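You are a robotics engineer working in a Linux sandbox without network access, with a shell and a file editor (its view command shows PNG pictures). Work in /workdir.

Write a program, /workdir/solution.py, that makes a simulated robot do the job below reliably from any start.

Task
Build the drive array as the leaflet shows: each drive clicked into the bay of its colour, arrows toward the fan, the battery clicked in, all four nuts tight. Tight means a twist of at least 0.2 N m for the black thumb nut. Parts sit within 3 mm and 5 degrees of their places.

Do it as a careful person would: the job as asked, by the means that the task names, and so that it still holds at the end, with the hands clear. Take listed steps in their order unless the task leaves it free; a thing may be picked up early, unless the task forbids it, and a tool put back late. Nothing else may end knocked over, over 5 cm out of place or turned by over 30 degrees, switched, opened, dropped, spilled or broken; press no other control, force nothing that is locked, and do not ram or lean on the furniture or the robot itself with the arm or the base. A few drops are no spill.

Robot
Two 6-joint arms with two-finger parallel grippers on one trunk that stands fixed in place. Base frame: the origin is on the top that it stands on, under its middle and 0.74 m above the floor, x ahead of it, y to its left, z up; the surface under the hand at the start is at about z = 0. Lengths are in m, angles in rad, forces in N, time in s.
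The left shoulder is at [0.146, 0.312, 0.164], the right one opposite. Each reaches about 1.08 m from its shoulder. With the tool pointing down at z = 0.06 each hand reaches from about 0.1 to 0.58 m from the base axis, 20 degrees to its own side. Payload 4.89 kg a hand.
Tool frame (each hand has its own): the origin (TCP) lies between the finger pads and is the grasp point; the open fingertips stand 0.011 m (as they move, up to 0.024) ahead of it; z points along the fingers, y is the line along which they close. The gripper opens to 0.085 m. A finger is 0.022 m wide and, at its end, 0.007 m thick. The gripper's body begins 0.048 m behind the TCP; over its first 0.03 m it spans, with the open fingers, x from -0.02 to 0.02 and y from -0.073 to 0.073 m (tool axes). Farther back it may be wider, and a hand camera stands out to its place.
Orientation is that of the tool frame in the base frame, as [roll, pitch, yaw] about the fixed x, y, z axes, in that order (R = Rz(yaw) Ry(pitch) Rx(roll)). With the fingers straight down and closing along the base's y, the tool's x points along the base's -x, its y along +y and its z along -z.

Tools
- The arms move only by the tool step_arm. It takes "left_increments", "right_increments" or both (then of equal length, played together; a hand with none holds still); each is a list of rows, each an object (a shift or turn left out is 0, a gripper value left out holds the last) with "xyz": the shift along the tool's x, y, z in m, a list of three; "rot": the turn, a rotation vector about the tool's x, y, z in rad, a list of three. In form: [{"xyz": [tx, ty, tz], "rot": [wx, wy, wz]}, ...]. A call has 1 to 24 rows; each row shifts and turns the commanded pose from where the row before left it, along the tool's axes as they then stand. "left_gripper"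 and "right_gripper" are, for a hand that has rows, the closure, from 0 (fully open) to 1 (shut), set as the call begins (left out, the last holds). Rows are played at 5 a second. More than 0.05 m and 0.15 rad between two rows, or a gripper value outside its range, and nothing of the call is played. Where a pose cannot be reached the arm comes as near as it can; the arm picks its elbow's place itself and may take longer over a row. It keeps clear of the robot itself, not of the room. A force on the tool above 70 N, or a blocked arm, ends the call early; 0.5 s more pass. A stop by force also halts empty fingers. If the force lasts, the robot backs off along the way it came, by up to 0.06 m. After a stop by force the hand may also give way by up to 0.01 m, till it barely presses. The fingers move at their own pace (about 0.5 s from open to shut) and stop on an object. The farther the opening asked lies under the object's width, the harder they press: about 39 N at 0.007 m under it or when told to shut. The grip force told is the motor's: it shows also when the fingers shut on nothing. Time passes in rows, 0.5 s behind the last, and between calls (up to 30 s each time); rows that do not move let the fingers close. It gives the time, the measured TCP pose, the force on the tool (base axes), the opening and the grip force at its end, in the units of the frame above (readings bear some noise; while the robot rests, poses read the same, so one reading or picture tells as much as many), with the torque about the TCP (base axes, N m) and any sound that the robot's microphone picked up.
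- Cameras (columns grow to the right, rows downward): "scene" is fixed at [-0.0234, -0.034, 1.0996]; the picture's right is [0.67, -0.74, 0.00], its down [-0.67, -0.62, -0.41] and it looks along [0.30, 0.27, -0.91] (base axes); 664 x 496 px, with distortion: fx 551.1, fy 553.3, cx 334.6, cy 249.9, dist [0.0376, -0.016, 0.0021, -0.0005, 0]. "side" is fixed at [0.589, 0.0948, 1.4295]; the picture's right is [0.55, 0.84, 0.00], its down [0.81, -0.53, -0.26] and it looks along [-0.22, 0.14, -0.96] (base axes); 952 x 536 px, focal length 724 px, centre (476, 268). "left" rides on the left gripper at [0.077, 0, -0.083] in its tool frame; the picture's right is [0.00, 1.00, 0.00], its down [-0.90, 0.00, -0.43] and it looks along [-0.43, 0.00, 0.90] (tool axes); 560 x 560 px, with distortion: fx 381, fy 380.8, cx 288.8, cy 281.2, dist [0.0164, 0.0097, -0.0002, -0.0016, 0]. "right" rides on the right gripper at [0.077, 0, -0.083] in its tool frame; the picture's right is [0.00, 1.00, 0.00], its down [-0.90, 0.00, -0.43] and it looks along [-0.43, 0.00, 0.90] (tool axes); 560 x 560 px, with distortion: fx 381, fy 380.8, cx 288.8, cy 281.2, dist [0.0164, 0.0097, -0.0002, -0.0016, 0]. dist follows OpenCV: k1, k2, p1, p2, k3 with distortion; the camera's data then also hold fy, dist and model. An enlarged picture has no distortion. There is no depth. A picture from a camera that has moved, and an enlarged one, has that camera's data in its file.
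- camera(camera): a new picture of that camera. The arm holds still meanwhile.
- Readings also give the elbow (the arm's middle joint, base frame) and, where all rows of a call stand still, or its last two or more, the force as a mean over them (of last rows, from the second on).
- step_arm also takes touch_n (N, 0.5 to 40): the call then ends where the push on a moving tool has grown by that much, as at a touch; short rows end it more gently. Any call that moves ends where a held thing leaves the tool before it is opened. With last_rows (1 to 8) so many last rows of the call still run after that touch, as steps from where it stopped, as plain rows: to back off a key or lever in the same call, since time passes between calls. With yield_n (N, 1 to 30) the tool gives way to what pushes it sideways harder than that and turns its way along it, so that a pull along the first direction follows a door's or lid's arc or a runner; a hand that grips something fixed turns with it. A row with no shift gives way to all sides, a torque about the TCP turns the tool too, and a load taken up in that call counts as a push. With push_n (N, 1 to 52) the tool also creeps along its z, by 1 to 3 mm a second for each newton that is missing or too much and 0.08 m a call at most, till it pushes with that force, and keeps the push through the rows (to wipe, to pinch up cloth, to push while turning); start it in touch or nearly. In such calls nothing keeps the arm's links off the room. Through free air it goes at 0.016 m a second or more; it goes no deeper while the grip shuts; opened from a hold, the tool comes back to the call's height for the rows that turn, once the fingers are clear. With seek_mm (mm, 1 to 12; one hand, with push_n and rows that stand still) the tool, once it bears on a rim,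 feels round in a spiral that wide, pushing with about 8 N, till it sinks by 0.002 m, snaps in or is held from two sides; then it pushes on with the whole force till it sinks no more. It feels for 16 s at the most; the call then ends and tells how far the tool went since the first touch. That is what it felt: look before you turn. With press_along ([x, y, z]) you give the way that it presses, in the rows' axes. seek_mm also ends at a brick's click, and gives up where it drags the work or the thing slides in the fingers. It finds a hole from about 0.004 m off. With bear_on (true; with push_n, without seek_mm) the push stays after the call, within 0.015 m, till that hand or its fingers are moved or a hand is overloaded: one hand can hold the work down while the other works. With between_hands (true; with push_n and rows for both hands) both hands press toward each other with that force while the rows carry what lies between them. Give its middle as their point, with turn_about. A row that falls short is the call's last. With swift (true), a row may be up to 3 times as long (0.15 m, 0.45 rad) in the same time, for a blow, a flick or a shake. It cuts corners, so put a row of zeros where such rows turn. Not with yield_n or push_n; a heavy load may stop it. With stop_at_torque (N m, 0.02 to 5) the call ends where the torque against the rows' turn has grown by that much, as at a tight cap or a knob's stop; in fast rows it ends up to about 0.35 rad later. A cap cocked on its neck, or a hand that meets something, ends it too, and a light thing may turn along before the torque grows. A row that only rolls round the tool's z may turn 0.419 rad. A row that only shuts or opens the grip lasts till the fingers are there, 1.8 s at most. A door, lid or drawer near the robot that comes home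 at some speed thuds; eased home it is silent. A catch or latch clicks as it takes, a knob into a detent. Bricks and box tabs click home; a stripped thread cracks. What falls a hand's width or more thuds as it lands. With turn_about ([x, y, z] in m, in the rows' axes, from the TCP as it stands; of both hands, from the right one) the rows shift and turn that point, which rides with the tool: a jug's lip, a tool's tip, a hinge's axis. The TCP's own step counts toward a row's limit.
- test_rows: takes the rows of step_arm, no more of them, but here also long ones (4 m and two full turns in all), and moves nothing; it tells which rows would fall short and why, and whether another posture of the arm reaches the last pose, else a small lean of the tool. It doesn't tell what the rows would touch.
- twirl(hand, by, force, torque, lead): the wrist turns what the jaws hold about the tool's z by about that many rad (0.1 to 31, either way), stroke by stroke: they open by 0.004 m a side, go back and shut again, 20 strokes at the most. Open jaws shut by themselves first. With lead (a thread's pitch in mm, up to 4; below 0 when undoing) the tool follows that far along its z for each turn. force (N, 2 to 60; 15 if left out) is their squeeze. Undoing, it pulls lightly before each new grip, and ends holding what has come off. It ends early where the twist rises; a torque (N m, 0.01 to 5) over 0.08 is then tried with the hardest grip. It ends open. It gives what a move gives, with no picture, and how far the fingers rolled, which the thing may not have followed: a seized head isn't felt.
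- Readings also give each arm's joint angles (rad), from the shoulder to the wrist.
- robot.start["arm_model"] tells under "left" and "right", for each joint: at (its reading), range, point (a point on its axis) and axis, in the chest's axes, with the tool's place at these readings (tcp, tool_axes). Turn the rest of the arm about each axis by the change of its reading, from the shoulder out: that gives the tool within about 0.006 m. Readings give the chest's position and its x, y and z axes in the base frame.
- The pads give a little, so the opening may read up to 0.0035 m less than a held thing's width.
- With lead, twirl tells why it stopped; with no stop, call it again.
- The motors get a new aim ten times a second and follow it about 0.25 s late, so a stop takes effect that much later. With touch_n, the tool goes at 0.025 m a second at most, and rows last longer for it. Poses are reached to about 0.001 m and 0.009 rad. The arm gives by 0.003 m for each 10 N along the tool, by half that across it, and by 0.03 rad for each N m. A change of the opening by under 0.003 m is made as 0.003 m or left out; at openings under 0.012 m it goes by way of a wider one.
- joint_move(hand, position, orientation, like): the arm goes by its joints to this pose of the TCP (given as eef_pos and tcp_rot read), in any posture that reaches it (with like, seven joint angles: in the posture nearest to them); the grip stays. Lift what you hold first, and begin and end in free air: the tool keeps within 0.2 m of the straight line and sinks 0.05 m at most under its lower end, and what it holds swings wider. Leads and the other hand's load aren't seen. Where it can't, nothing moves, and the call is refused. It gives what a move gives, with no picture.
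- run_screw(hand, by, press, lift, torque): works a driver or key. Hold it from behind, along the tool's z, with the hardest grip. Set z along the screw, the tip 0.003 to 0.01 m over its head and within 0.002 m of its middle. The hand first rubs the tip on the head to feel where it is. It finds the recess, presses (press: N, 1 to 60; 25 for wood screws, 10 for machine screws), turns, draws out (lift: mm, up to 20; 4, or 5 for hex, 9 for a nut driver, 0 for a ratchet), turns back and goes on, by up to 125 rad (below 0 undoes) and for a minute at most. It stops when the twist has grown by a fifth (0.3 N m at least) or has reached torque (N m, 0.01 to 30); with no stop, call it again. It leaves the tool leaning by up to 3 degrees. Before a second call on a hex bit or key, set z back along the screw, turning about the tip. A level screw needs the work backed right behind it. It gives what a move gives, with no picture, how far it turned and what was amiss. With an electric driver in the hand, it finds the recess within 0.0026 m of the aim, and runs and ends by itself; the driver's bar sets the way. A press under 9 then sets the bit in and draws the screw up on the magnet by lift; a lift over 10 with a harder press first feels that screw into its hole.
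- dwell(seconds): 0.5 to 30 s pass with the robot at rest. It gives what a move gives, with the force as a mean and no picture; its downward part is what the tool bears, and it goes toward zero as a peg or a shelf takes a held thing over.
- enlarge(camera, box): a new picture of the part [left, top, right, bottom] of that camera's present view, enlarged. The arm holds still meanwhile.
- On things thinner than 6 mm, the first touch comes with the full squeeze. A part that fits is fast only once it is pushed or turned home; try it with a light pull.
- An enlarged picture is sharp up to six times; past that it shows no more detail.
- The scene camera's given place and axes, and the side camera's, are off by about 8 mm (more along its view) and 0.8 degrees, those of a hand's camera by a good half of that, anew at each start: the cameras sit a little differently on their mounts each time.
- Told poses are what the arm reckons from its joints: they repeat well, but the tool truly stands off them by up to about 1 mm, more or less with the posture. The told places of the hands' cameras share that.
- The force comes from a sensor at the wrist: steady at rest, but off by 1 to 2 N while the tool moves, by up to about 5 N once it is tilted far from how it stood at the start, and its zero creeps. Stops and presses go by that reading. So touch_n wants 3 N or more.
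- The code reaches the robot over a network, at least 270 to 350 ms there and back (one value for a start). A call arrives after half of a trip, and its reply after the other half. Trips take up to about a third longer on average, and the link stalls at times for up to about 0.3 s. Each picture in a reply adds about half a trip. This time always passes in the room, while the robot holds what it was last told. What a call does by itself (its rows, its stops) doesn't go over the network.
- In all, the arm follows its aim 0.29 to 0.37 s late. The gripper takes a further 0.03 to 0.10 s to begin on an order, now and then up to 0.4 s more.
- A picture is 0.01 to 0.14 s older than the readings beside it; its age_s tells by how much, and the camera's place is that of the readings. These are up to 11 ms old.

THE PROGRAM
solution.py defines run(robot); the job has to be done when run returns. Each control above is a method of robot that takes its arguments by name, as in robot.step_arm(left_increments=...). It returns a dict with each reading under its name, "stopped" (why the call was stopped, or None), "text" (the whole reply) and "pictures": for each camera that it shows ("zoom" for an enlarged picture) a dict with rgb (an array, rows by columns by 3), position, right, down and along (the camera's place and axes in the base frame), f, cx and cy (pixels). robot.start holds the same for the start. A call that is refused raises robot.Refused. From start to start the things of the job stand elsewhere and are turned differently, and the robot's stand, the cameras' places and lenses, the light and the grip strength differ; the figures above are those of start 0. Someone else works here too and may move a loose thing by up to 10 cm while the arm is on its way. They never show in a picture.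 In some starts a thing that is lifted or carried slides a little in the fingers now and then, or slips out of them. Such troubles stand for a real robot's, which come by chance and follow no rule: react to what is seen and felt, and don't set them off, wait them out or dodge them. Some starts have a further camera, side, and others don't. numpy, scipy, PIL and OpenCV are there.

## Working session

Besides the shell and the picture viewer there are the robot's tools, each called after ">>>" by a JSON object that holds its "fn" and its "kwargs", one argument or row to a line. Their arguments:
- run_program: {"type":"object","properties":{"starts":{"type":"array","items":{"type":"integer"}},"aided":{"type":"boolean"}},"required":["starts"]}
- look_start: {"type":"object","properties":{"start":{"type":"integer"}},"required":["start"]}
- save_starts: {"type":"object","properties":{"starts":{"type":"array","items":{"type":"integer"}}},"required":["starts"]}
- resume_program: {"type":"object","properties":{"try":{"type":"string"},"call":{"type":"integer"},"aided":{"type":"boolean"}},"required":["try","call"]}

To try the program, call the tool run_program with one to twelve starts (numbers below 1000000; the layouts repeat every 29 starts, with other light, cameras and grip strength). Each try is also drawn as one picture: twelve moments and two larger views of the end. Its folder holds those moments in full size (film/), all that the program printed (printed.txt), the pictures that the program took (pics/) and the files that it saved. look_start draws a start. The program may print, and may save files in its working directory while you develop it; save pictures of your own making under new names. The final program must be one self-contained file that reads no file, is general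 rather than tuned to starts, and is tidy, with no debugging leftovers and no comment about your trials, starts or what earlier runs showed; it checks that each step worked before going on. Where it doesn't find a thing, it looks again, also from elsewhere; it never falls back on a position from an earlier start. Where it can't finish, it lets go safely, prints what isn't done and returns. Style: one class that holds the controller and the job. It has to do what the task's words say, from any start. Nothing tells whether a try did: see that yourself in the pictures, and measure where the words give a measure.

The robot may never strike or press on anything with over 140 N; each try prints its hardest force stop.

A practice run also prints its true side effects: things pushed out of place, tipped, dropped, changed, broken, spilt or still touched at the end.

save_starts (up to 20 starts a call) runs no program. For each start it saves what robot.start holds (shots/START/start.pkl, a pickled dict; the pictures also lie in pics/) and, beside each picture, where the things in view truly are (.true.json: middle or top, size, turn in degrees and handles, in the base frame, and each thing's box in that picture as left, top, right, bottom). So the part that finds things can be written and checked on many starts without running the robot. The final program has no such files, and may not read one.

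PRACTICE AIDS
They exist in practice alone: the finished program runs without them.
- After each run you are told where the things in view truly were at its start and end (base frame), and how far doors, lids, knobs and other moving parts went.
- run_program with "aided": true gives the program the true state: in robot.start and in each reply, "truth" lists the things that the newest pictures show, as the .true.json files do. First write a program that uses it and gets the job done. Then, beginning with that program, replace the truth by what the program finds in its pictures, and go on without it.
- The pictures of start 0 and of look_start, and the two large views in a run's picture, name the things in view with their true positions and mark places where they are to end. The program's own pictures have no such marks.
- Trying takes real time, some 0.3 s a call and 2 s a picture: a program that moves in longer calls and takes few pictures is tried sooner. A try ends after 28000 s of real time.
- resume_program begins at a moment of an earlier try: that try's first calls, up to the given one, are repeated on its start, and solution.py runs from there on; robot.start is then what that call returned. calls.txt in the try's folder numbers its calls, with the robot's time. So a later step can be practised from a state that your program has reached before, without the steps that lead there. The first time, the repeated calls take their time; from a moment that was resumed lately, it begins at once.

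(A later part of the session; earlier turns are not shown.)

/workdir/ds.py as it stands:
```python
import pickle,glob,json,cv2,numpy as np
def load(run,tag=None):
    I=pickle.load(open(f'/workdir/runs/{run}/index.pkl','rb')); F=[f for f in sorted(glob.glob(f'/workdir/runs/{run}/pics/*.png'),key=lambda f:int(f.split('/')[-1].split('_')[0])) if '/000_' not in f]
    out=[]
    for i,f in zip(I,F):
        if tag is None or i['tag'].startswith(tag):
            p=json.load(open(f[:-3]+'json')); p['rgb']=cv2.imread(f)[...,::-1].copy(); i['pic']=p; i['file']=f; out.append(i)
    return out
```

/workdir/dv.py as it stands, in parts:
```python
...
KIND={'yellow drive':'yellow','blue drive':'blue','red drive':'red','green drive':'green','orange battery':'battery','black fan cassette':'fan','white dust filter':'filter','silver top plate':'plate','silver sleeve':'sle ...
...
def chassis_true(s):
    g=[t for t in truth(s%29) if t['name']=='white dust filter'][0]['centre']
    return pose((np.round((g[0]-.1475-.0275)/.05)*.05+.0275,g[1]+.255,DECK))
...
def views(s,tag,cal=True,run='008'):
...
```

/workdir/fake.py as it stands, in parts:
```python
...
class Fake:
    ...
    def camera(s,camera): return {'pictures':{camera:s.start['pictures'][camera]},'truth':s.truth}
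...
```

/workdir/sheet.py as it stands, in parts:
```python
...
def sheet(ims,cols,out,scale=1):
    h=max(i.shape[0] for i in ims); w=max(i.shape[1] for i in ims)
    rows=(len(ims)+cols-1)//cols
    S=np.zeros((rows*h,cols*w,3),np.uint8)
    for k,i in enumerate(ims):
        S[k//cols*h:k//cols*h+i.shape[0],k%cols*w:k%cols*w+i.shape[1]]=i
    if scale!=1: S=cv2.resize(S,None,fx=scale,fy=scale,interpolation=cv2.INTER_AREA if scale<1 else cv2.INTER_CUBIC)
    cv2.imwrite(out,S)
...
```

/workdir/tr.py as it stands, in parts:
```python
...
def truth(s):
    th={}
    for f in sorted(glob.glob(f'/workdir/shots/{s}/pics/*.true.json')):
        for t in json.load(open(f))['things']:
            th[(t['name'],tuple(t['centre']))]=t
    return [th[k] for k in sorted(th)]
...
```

View /workdir/start0/pics/000_scene.png

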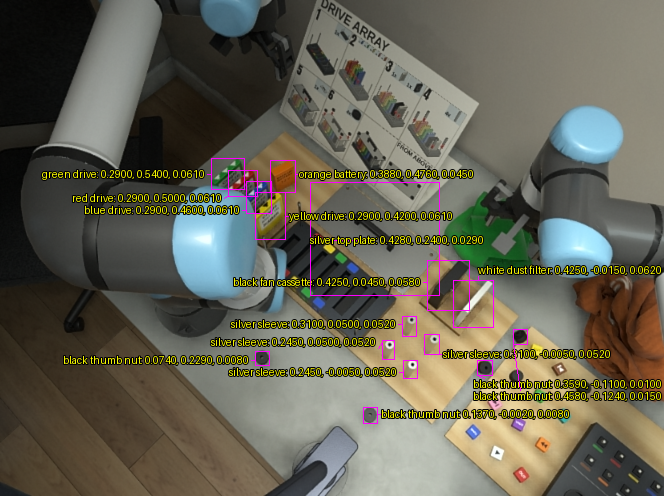

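View /workdir/start0/pics/000_side.png

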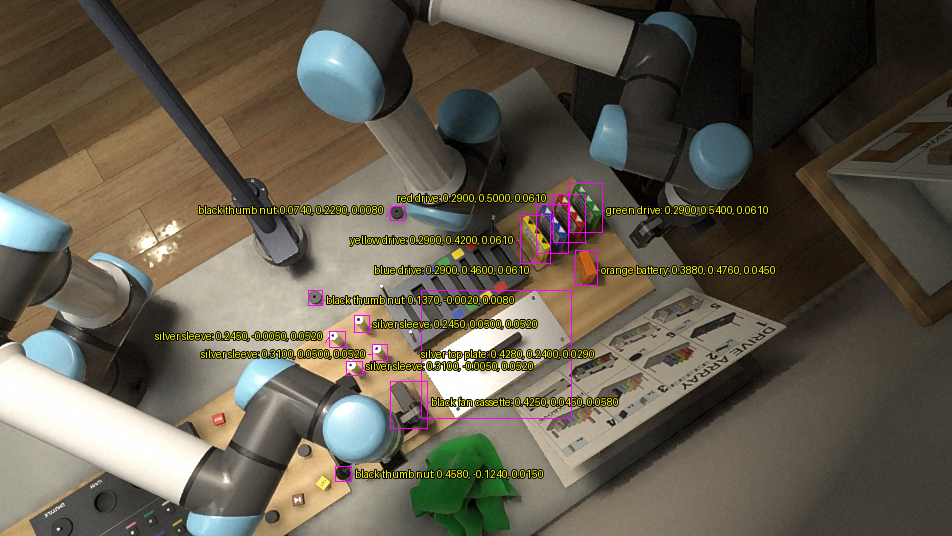

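```bash
cd /workdir && cat sheet.py tr.py && python -c "
from dv import *
V=views(9,'survey')
print(len(V))
im=np.vstack([np.hstack([v.i['pic']['rgb'] for v in V[k:k+3]]) for k in (0,3)])
cv2.imwrite('v/a.png',im[...,::-1])
for v in V: print(v.camera[:3,3]*1000, v.camera[:3,2]*10)
"
```

```text
import sys,cv2,numpy as np
from tr import *
def sheet(ims,cols,out,scale=1):
    h=max(i.shape[0] for i in ims); w=max(i.shape[1] for i in ims)
    rows=(len(ims)+cols-1)//cols
    S=np.zeros((rows*h,cols*w,3),np.uint8)
    for k,i in enumerate(ims):
        S[k//cols*h:k//cols*h+i.shape[0],k%cols*w:k%cols*w+i.shape[1]]=i
    if scale!=1: S=cv2.resize(S,None,fx=scale,fy=scale,interpolation=cv2.INTER_AREA if scale<1 else cv2.INTER_CUBIC)
    cv2.imwrite(out,S)
if __name__=='__main__':
    cam=sys.argv[1]; ims=[]
    for s in sys.argv[4:]:
        im=start(s)['pictures'][cam]['rgb'][...,::-1].copy()
        cv2.putText(im,s,(5,25),0,1,(0,255,255),2); ims.append(im)
    sheet(ims,int(sys.argv[2]),sys.argv[3])
import json,glob,sys,pickle,numpy as np
def truth(s):
    th={}
    for f in sorted(glob.glob(f'/workdir/shots/{s}/pics/*.true.json')):
        for t in json.load(open(f))['things']:
            th[(t['name'],tuple(t['centre']))]=t
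    return [th[k] for k in sorted(th)]
def start(s): return pickle.load(open(f'/workdir/shots/{s}/start.pkl','rb'))
if __name__=='__main__':
  for s in range(31):
    T=truth(s); st=start(s)
    y=[t for t in T if t['name']=='yellow drive']
    print('==',s,list(st['pictures'])[3:],len(T), 'L',st['left_eef_pos'],'R',st['right_eef_pos'])
    for nm in ['yellow drive','blue drive','red drive','green drive','orange battery','black fan cassette','white dust filter','silver top plate','silver sleeve','black thumb nut']:
        print('    ',nm[-14:].ljust(14),'; '.join('%.3f %.3f %.3f y%d t%d'%(*t['centre'],t['yaw'],t['tilt']) for t in T if t['name']==nm))
10
[339.9 346.3 454.6] [-0.8 -0.6 -9.9]
[337.9 190.7 454.2] [ -0.9   0.5 -10. ]
[370.9  18.4 455. ] [  0.6   0.8 -10. ]
[ 375.8 -166.4  454.3] [  0.7   0.6 -10. ]
[ 379.7 -324.1  454.3] [  0.9   0.3 -10. ]
[ 142.2 -312.6  454.5] [  0.6   0.8 -10. ]
[ 135.  -157.9  454.1] [  0.3   0.9 -10. ]
[133.1  22.6 453.5] [  0.1   1.  -10. ]
[150.2 177.2 454.2] [ 1.  -0.2 -9.9]
[150.5 357.2 454.7] [  1.   -0.1 -10. ]
```

View /workdir/v/a.png

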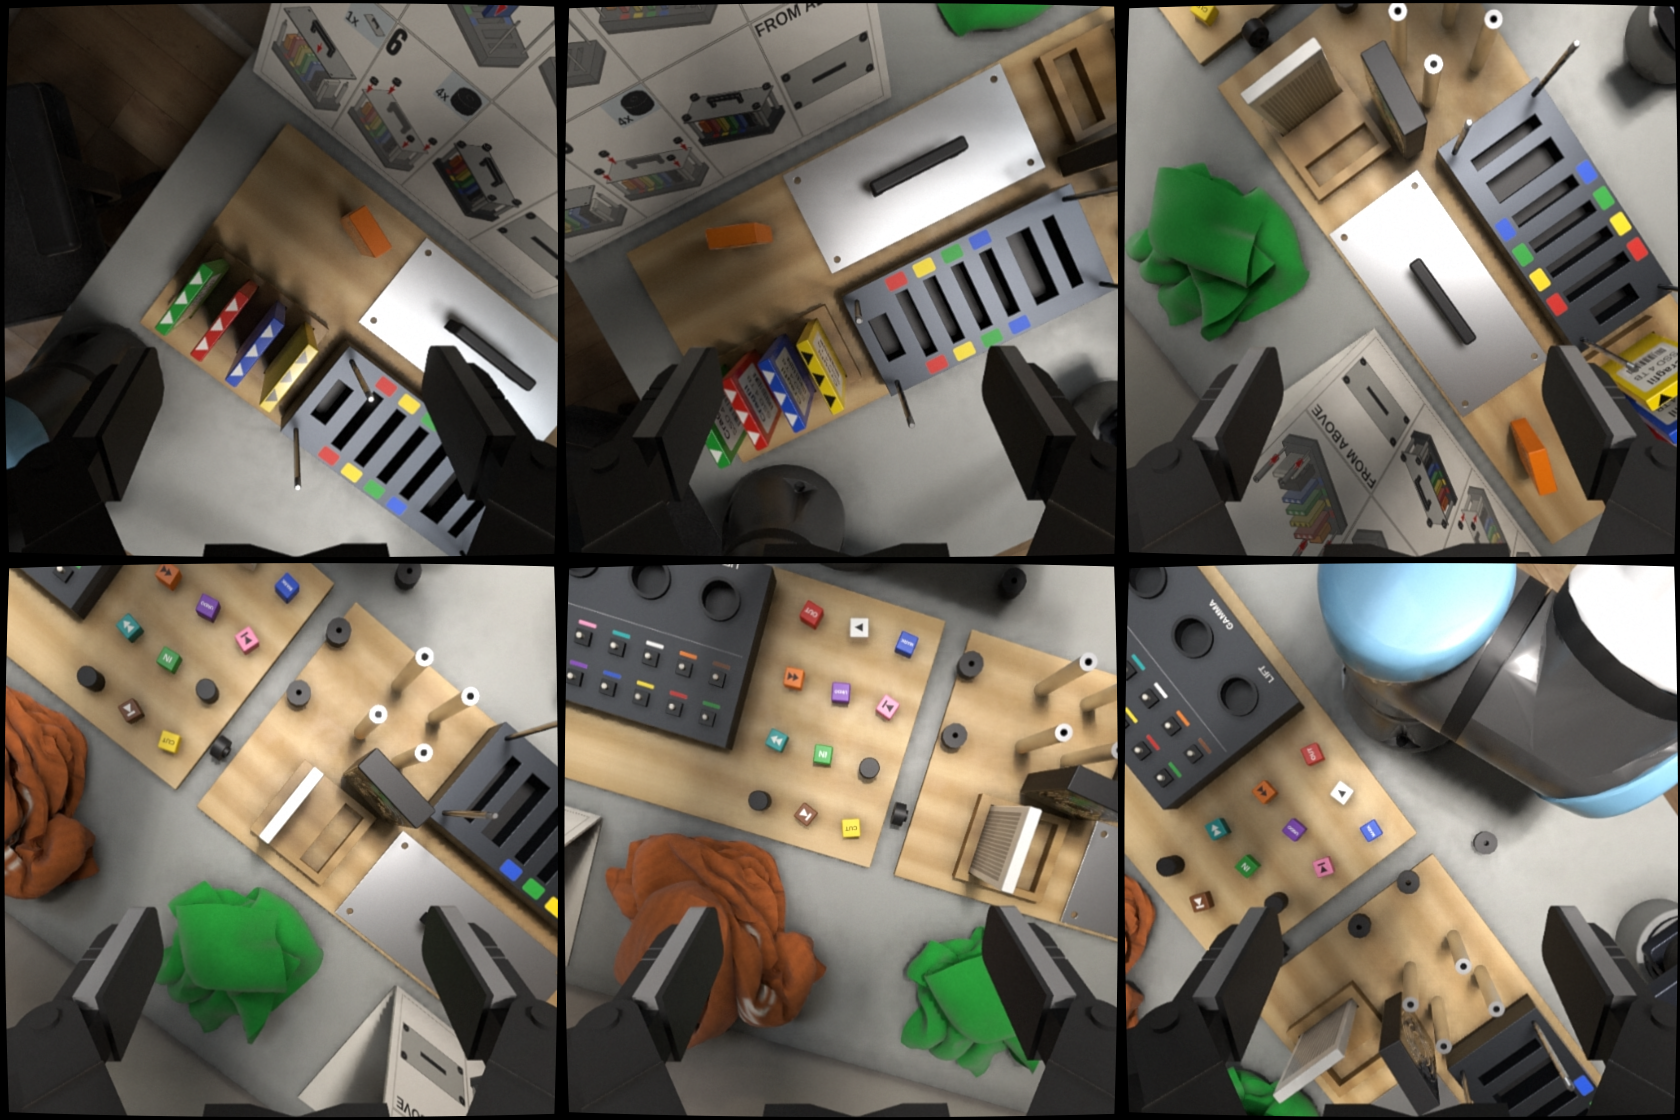

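```bash
cd /workdir && python -c "
from dv import *
V=[v for k in ('battery','yellow','fan','filter','sleeve','plate') for v in views(9,'look '+k)[:2]]
sheet([v.i['pic']['rgb'][...,::-1] for v in V],4,'v/a.png',0.55)
print([v.rgb.shape for v in V],[int(v.f) for v in V])
V=[views(9,t+' '+k)[0] for k in ('battery','yellow','fan','filter','sleeve','plate') for t in ('over','foot')]
sheet([cv2.resize(v.i['pic']['rgb'][...,::-1],(560,560)) for v in V],4,'v/b.png',0.8)
"
```

```text
[(560, 560, 3), (560, 560, 3), (560, 560, 3), (560, 560, 3), (560, 560, 3), (560, 560, 3), (560, 560, 3), (560, 560, 3), (560, 560, 3), (560, 560, 3), (560, 560, 3)] [1295, 1037, 1032, 990, 998, 1004, 1007, 1617, 1547, 555, 578]
```

View /workdir/v/a.png

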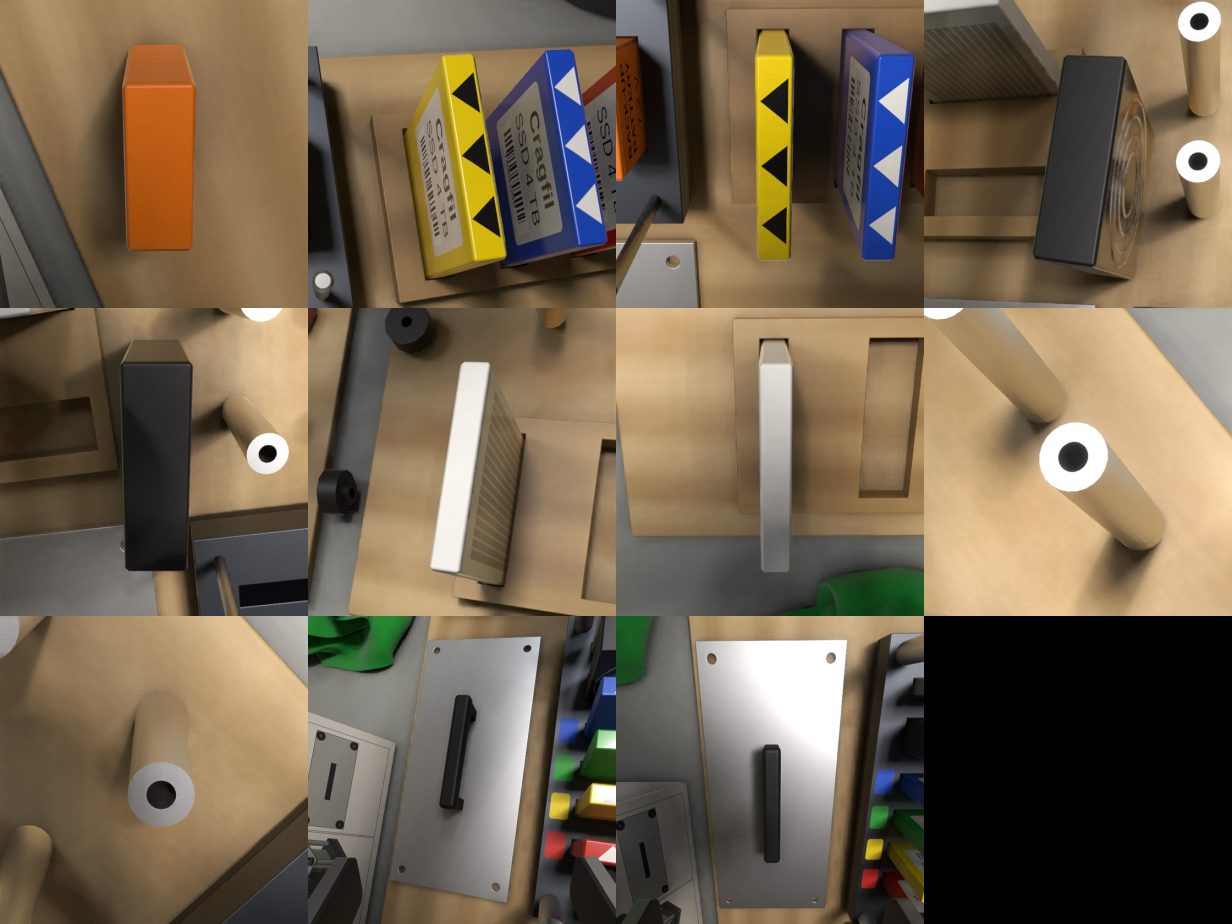

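View /workdir/v/b.png

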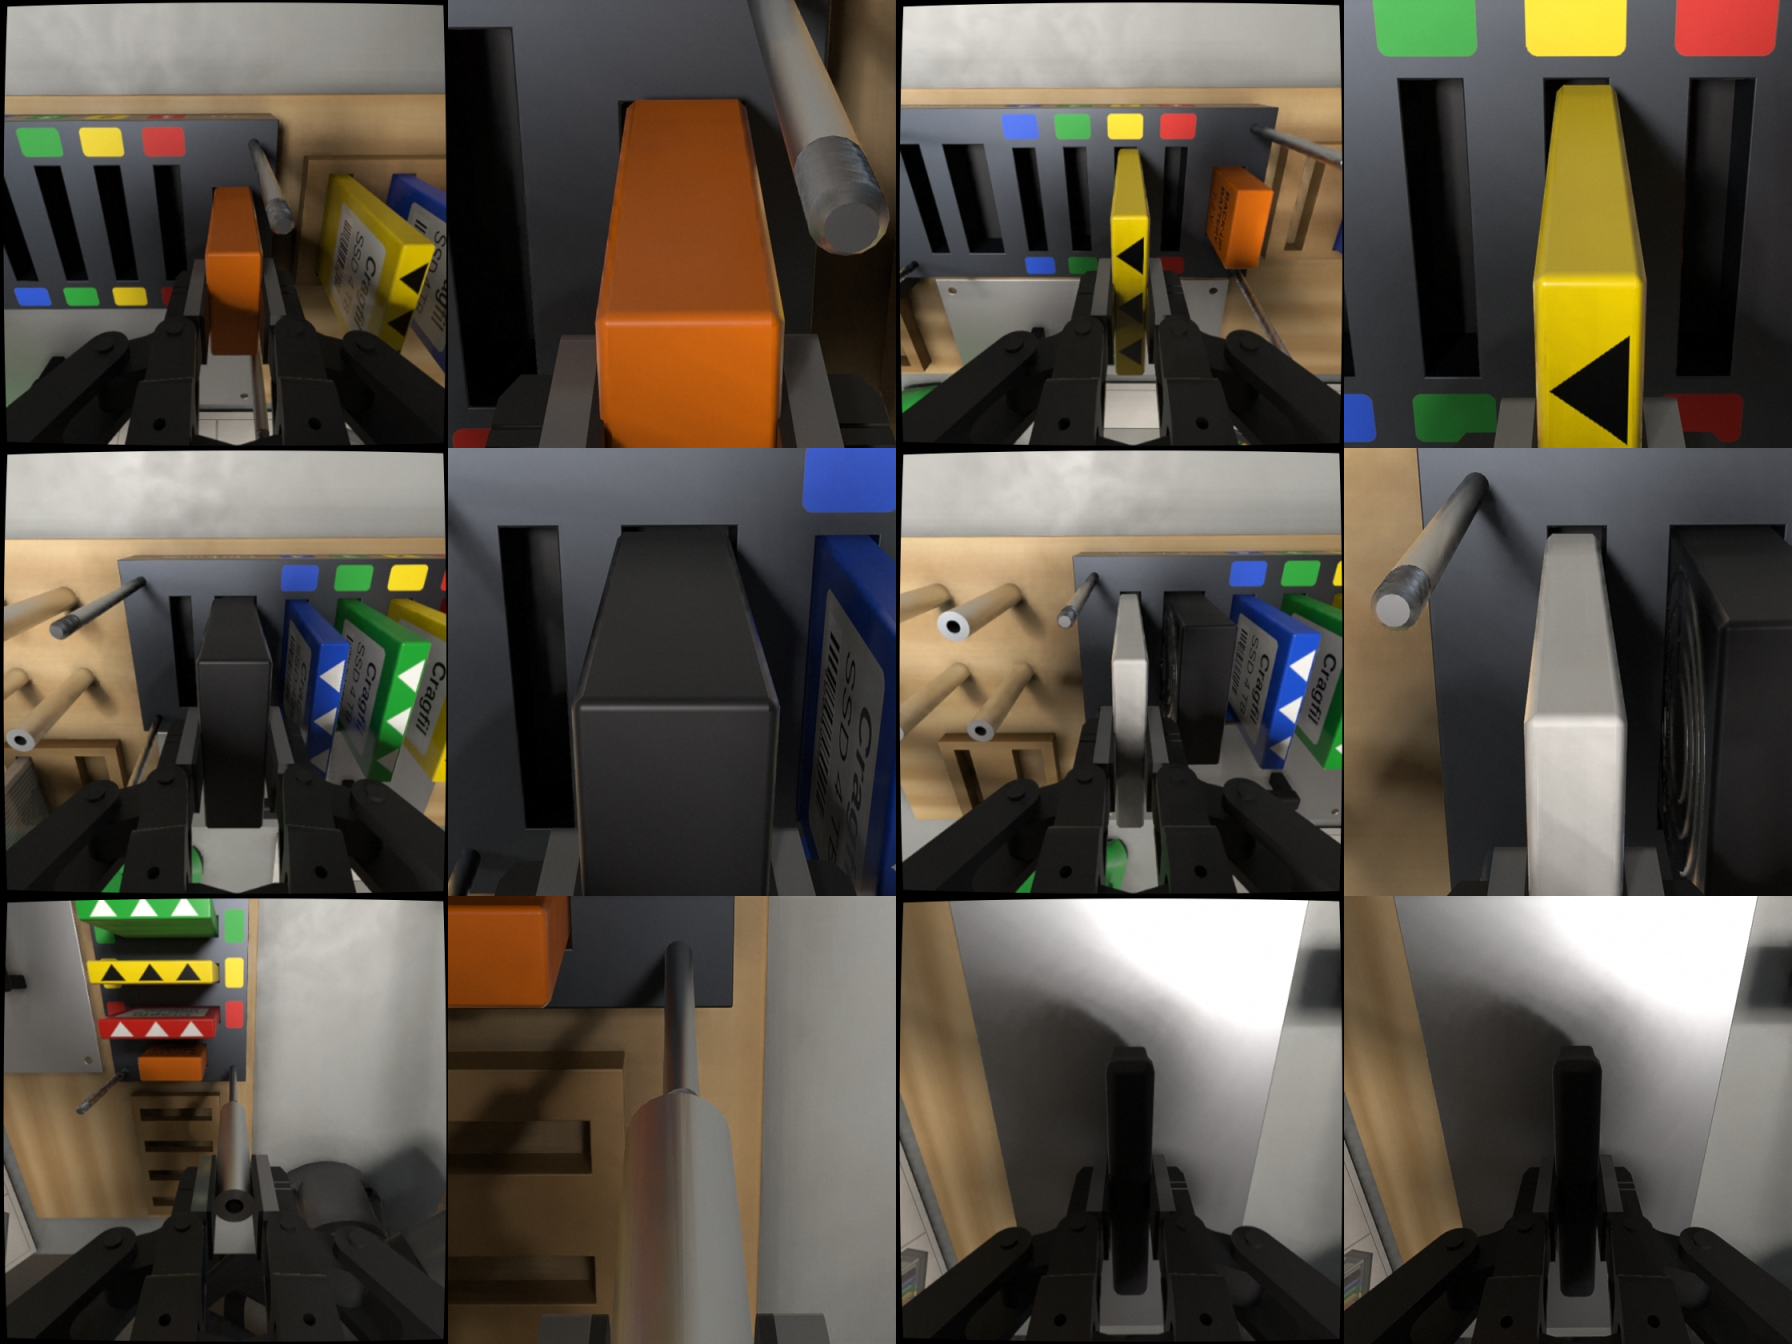

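```bash
cd /workdir && python -c "
from dv import *
V=views(4,'odd fan')+views(13,'odd battery')
V+=[v for s in (2,15,9,0,22) for v in views(s,'odd nut')][:18]
sheet([v.i['pic']['rgb'][...,::-1] for v in V],6,'v/a.png',0.55)
print([ (v.i['file'].split('/')[3],v.i['tag']) for v in V])
for s in range(29):
    T=truth(s); c=chassis_true(s)[:3,3]
    print(s,(c[:2]*1000).astype(int),' '.join('(%d,%d,%d)%s'%(*(np.array(t['centre'])-c*[1,1,0])*1000,'t%d'%t['tilt'] if t['tilt'] else '') for t in T if 'nut' in t['name']),' | '.join('%s(%d,%d,%d)y%d t%d'%(KIND[t['name']],*(np.array(t['centre'])-c*[1,1,0])*1000,t['yaw'],t['tilt']) for t in T if t['name'] in('orange battery',) or (t['name']=='black fan cassette' and s in (4,6,9,21,22,26)) or (s==3 and 'plate' in t['name'])))
"
```

```text
[('008_start4', 'odd fan'), ('008_start4', 'odd fan'), ('008_start4', 'odd fan'), ('008_start13', 'odd battery'), ('008_start13', 'odd battery'), ('008_start13', 'odd battery'), ('008_start2', 'odd nut'), ('008_start2', 'odd nut'), ('008_start2', 'odd nut'), ('008_start2', 'odd nut'), ('008_start2', 'odd nut'), ('008_start2', 'odd nut'), ('008_start2', 'odd nut'), ('008_start2', 'odd nut'), ('008_start2', 'odd nut'), ('008_start2', 'odd nut'), ('008_start2', 'odd nut'), ('008_start2', 'odd nut'), ('008_start15', 'odd nut'), ('008_start15', 'odd nut'), ('008_start15', 'odd nut'), ('008_start9', 'odd nut'), ('008_start9', 'odd nut'), ('008_start9', 'odd nut')]
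0 [277 240] (-203,-10,8) (-140,-242,8) (81,-350,10)t20 (180,-364,15)t128 battery(110,236,45)y-105 t0
1 [227  90] (-129,-209,8) (13,-318,17) (75,-327,17) (195,-319,17) battery(121,256,45)y162 t0
2 [227  90] (-202,-261,8) (25,-324,17) (70,-201,17) (154,-360,10)t19 battery(95,236,45)y71 t0
3 [277  90] (-128,-350,8) (-117,-154,8) (39,-349,10)t22 (102,-291,17) battery(129,288,45)y80 t0 | plate(149,-17,29)y91 t0
4 [227  90] (-208,-255,8) (-120,-256,8) (-114,-130,8) (68,-296,17) fan(164,-394,31)y163 t90 | battery(106,179,45)y-39 t0
5 [277 240] (-158,-135,8) (-127,-336,8) (-25,-330,17) (59,-357,10)t16 battery(184,299,45)y45 t0
6 [227  90] (-158,-199,8) (-140,-250,8) (-80,-220,12)t46 (169,-324,17) fan(24,-309,58)y-6 t0 | battery(158,268,45)y-2 t0
7 [227  90] (-137,-138,8) (-84,-311,10)t17 (-66,-360,10)t19 (138,-295,17) battery(164,258,45)y47 t0
8 [227  90] (-178,-286,8) (-109,-158,8) (52,-354,8) (132,-322,17) battery(121,265,45)y47 t0
9 [227  90] (-129,-313,8) (-30,-331,17) (46,-324,17) (146,-355,13)t90 fan(75,-190,58)y-7 t0 | battery(168,199,45)y161 t0
10 [277 240] (-180,-269,8) (-180,-135,8) (-50,-355,8) (16,-352,10)t17 battery(215,244,45)y173 t0
11 [227  90] (-209,-287,8) (-156,-286,8) (-147,-143,8) (138,-360,12)t43 battery(186,192,45)y113 t0
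12 [227  90] (-174,-303,8) (-151,-201,8) (96,-360,10)t20 (153,-335,17) battery(189,203,45)y162 t0
13 [227  90] (-190,-295,8) (-82,-304,10)t20 (58,-338,17) (125,-358,10)t19 battery(96,277,45)y175 t0
14 [277 190] (-158,-254,8) (-118,-320,8) (-95,-197,8) (170,-350,12)t39 battery(190,186,45)y-102 t0
15 [227 140] (-123,-234,8) (-97,-232,15)t135 (99,-315,17) (166,-322,17) battery(132,192,45)y-93 t0
16 [227  90] (-192,-271,8) (-110,-261,8) (-93,-138,8) (-56,-298,17) battery(131,249,45)y95 t0
17 [277 140] (-118,-239,8) (-65,-283,17) (-8,-297,17) (114,-359,10)t18 battery(133,289,45)y131 t0
18 [277 190] (-139,-147,8) (-24,-314,17) (34,-357,10)t16 (92,-360,10)t19 battery(211,201,45)y24 t0
19 [227  90] (-174,-324,8) (-155,-206,8) (58,-361,10)t20 (113,-324,17) battery(132,293,45)y-13 t0
20 [277 240] (-237,-152,8) (-53,-308,17) (-43,-392,12)t42 (33,-358,8) battery(99,256,45)y-159 t0
21 [277 240] (-198,-356,8) (-132,-184,8) (-31,-318,17) (34,-334,17) fan(-192,-181,49)y-6 t0 | battery(171,236,45)y-51 t0
22 [277 190] (-140,-270,8) (-122,-162,8) (-47,-360,13)t61 (186,-316,17) fan(63,-320,58)y148 t0 | battery(150,293,45)y-126 t0
23 [227  90] (-106,-249,8) (-103,-143,8) (50,-353,8) battery(190,190,45)y91 t0
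24 [227  90] (-164,-149,8) (-62,-338,17) (73,-240,17) (197,-353,8) battery(170,223,45)y-164 t0
25 [277  90] (-153,-284,8) (36,-318,17) (75,-205,17) (97,-325,17) battery(184,231,45)y136 t0
26 [277 240] (-211,-134,8) (-145,-197,8) (-67,-338,17) (86,-330,17) fan(194,-326,58)y-170 t0 | battery(109,253,45)y157 t0
27 [227  90] (-214,-348,8) (-207,-209,8) (-146,-165,8) (64,-351,10)t18 battery(100,223,45)y-43 t0
28 [227  90] (-111,-232,8) (-15,-350,10)t19 (46,-324,17) (147,-305,17) battery(140,298,45)y-99 t0
```

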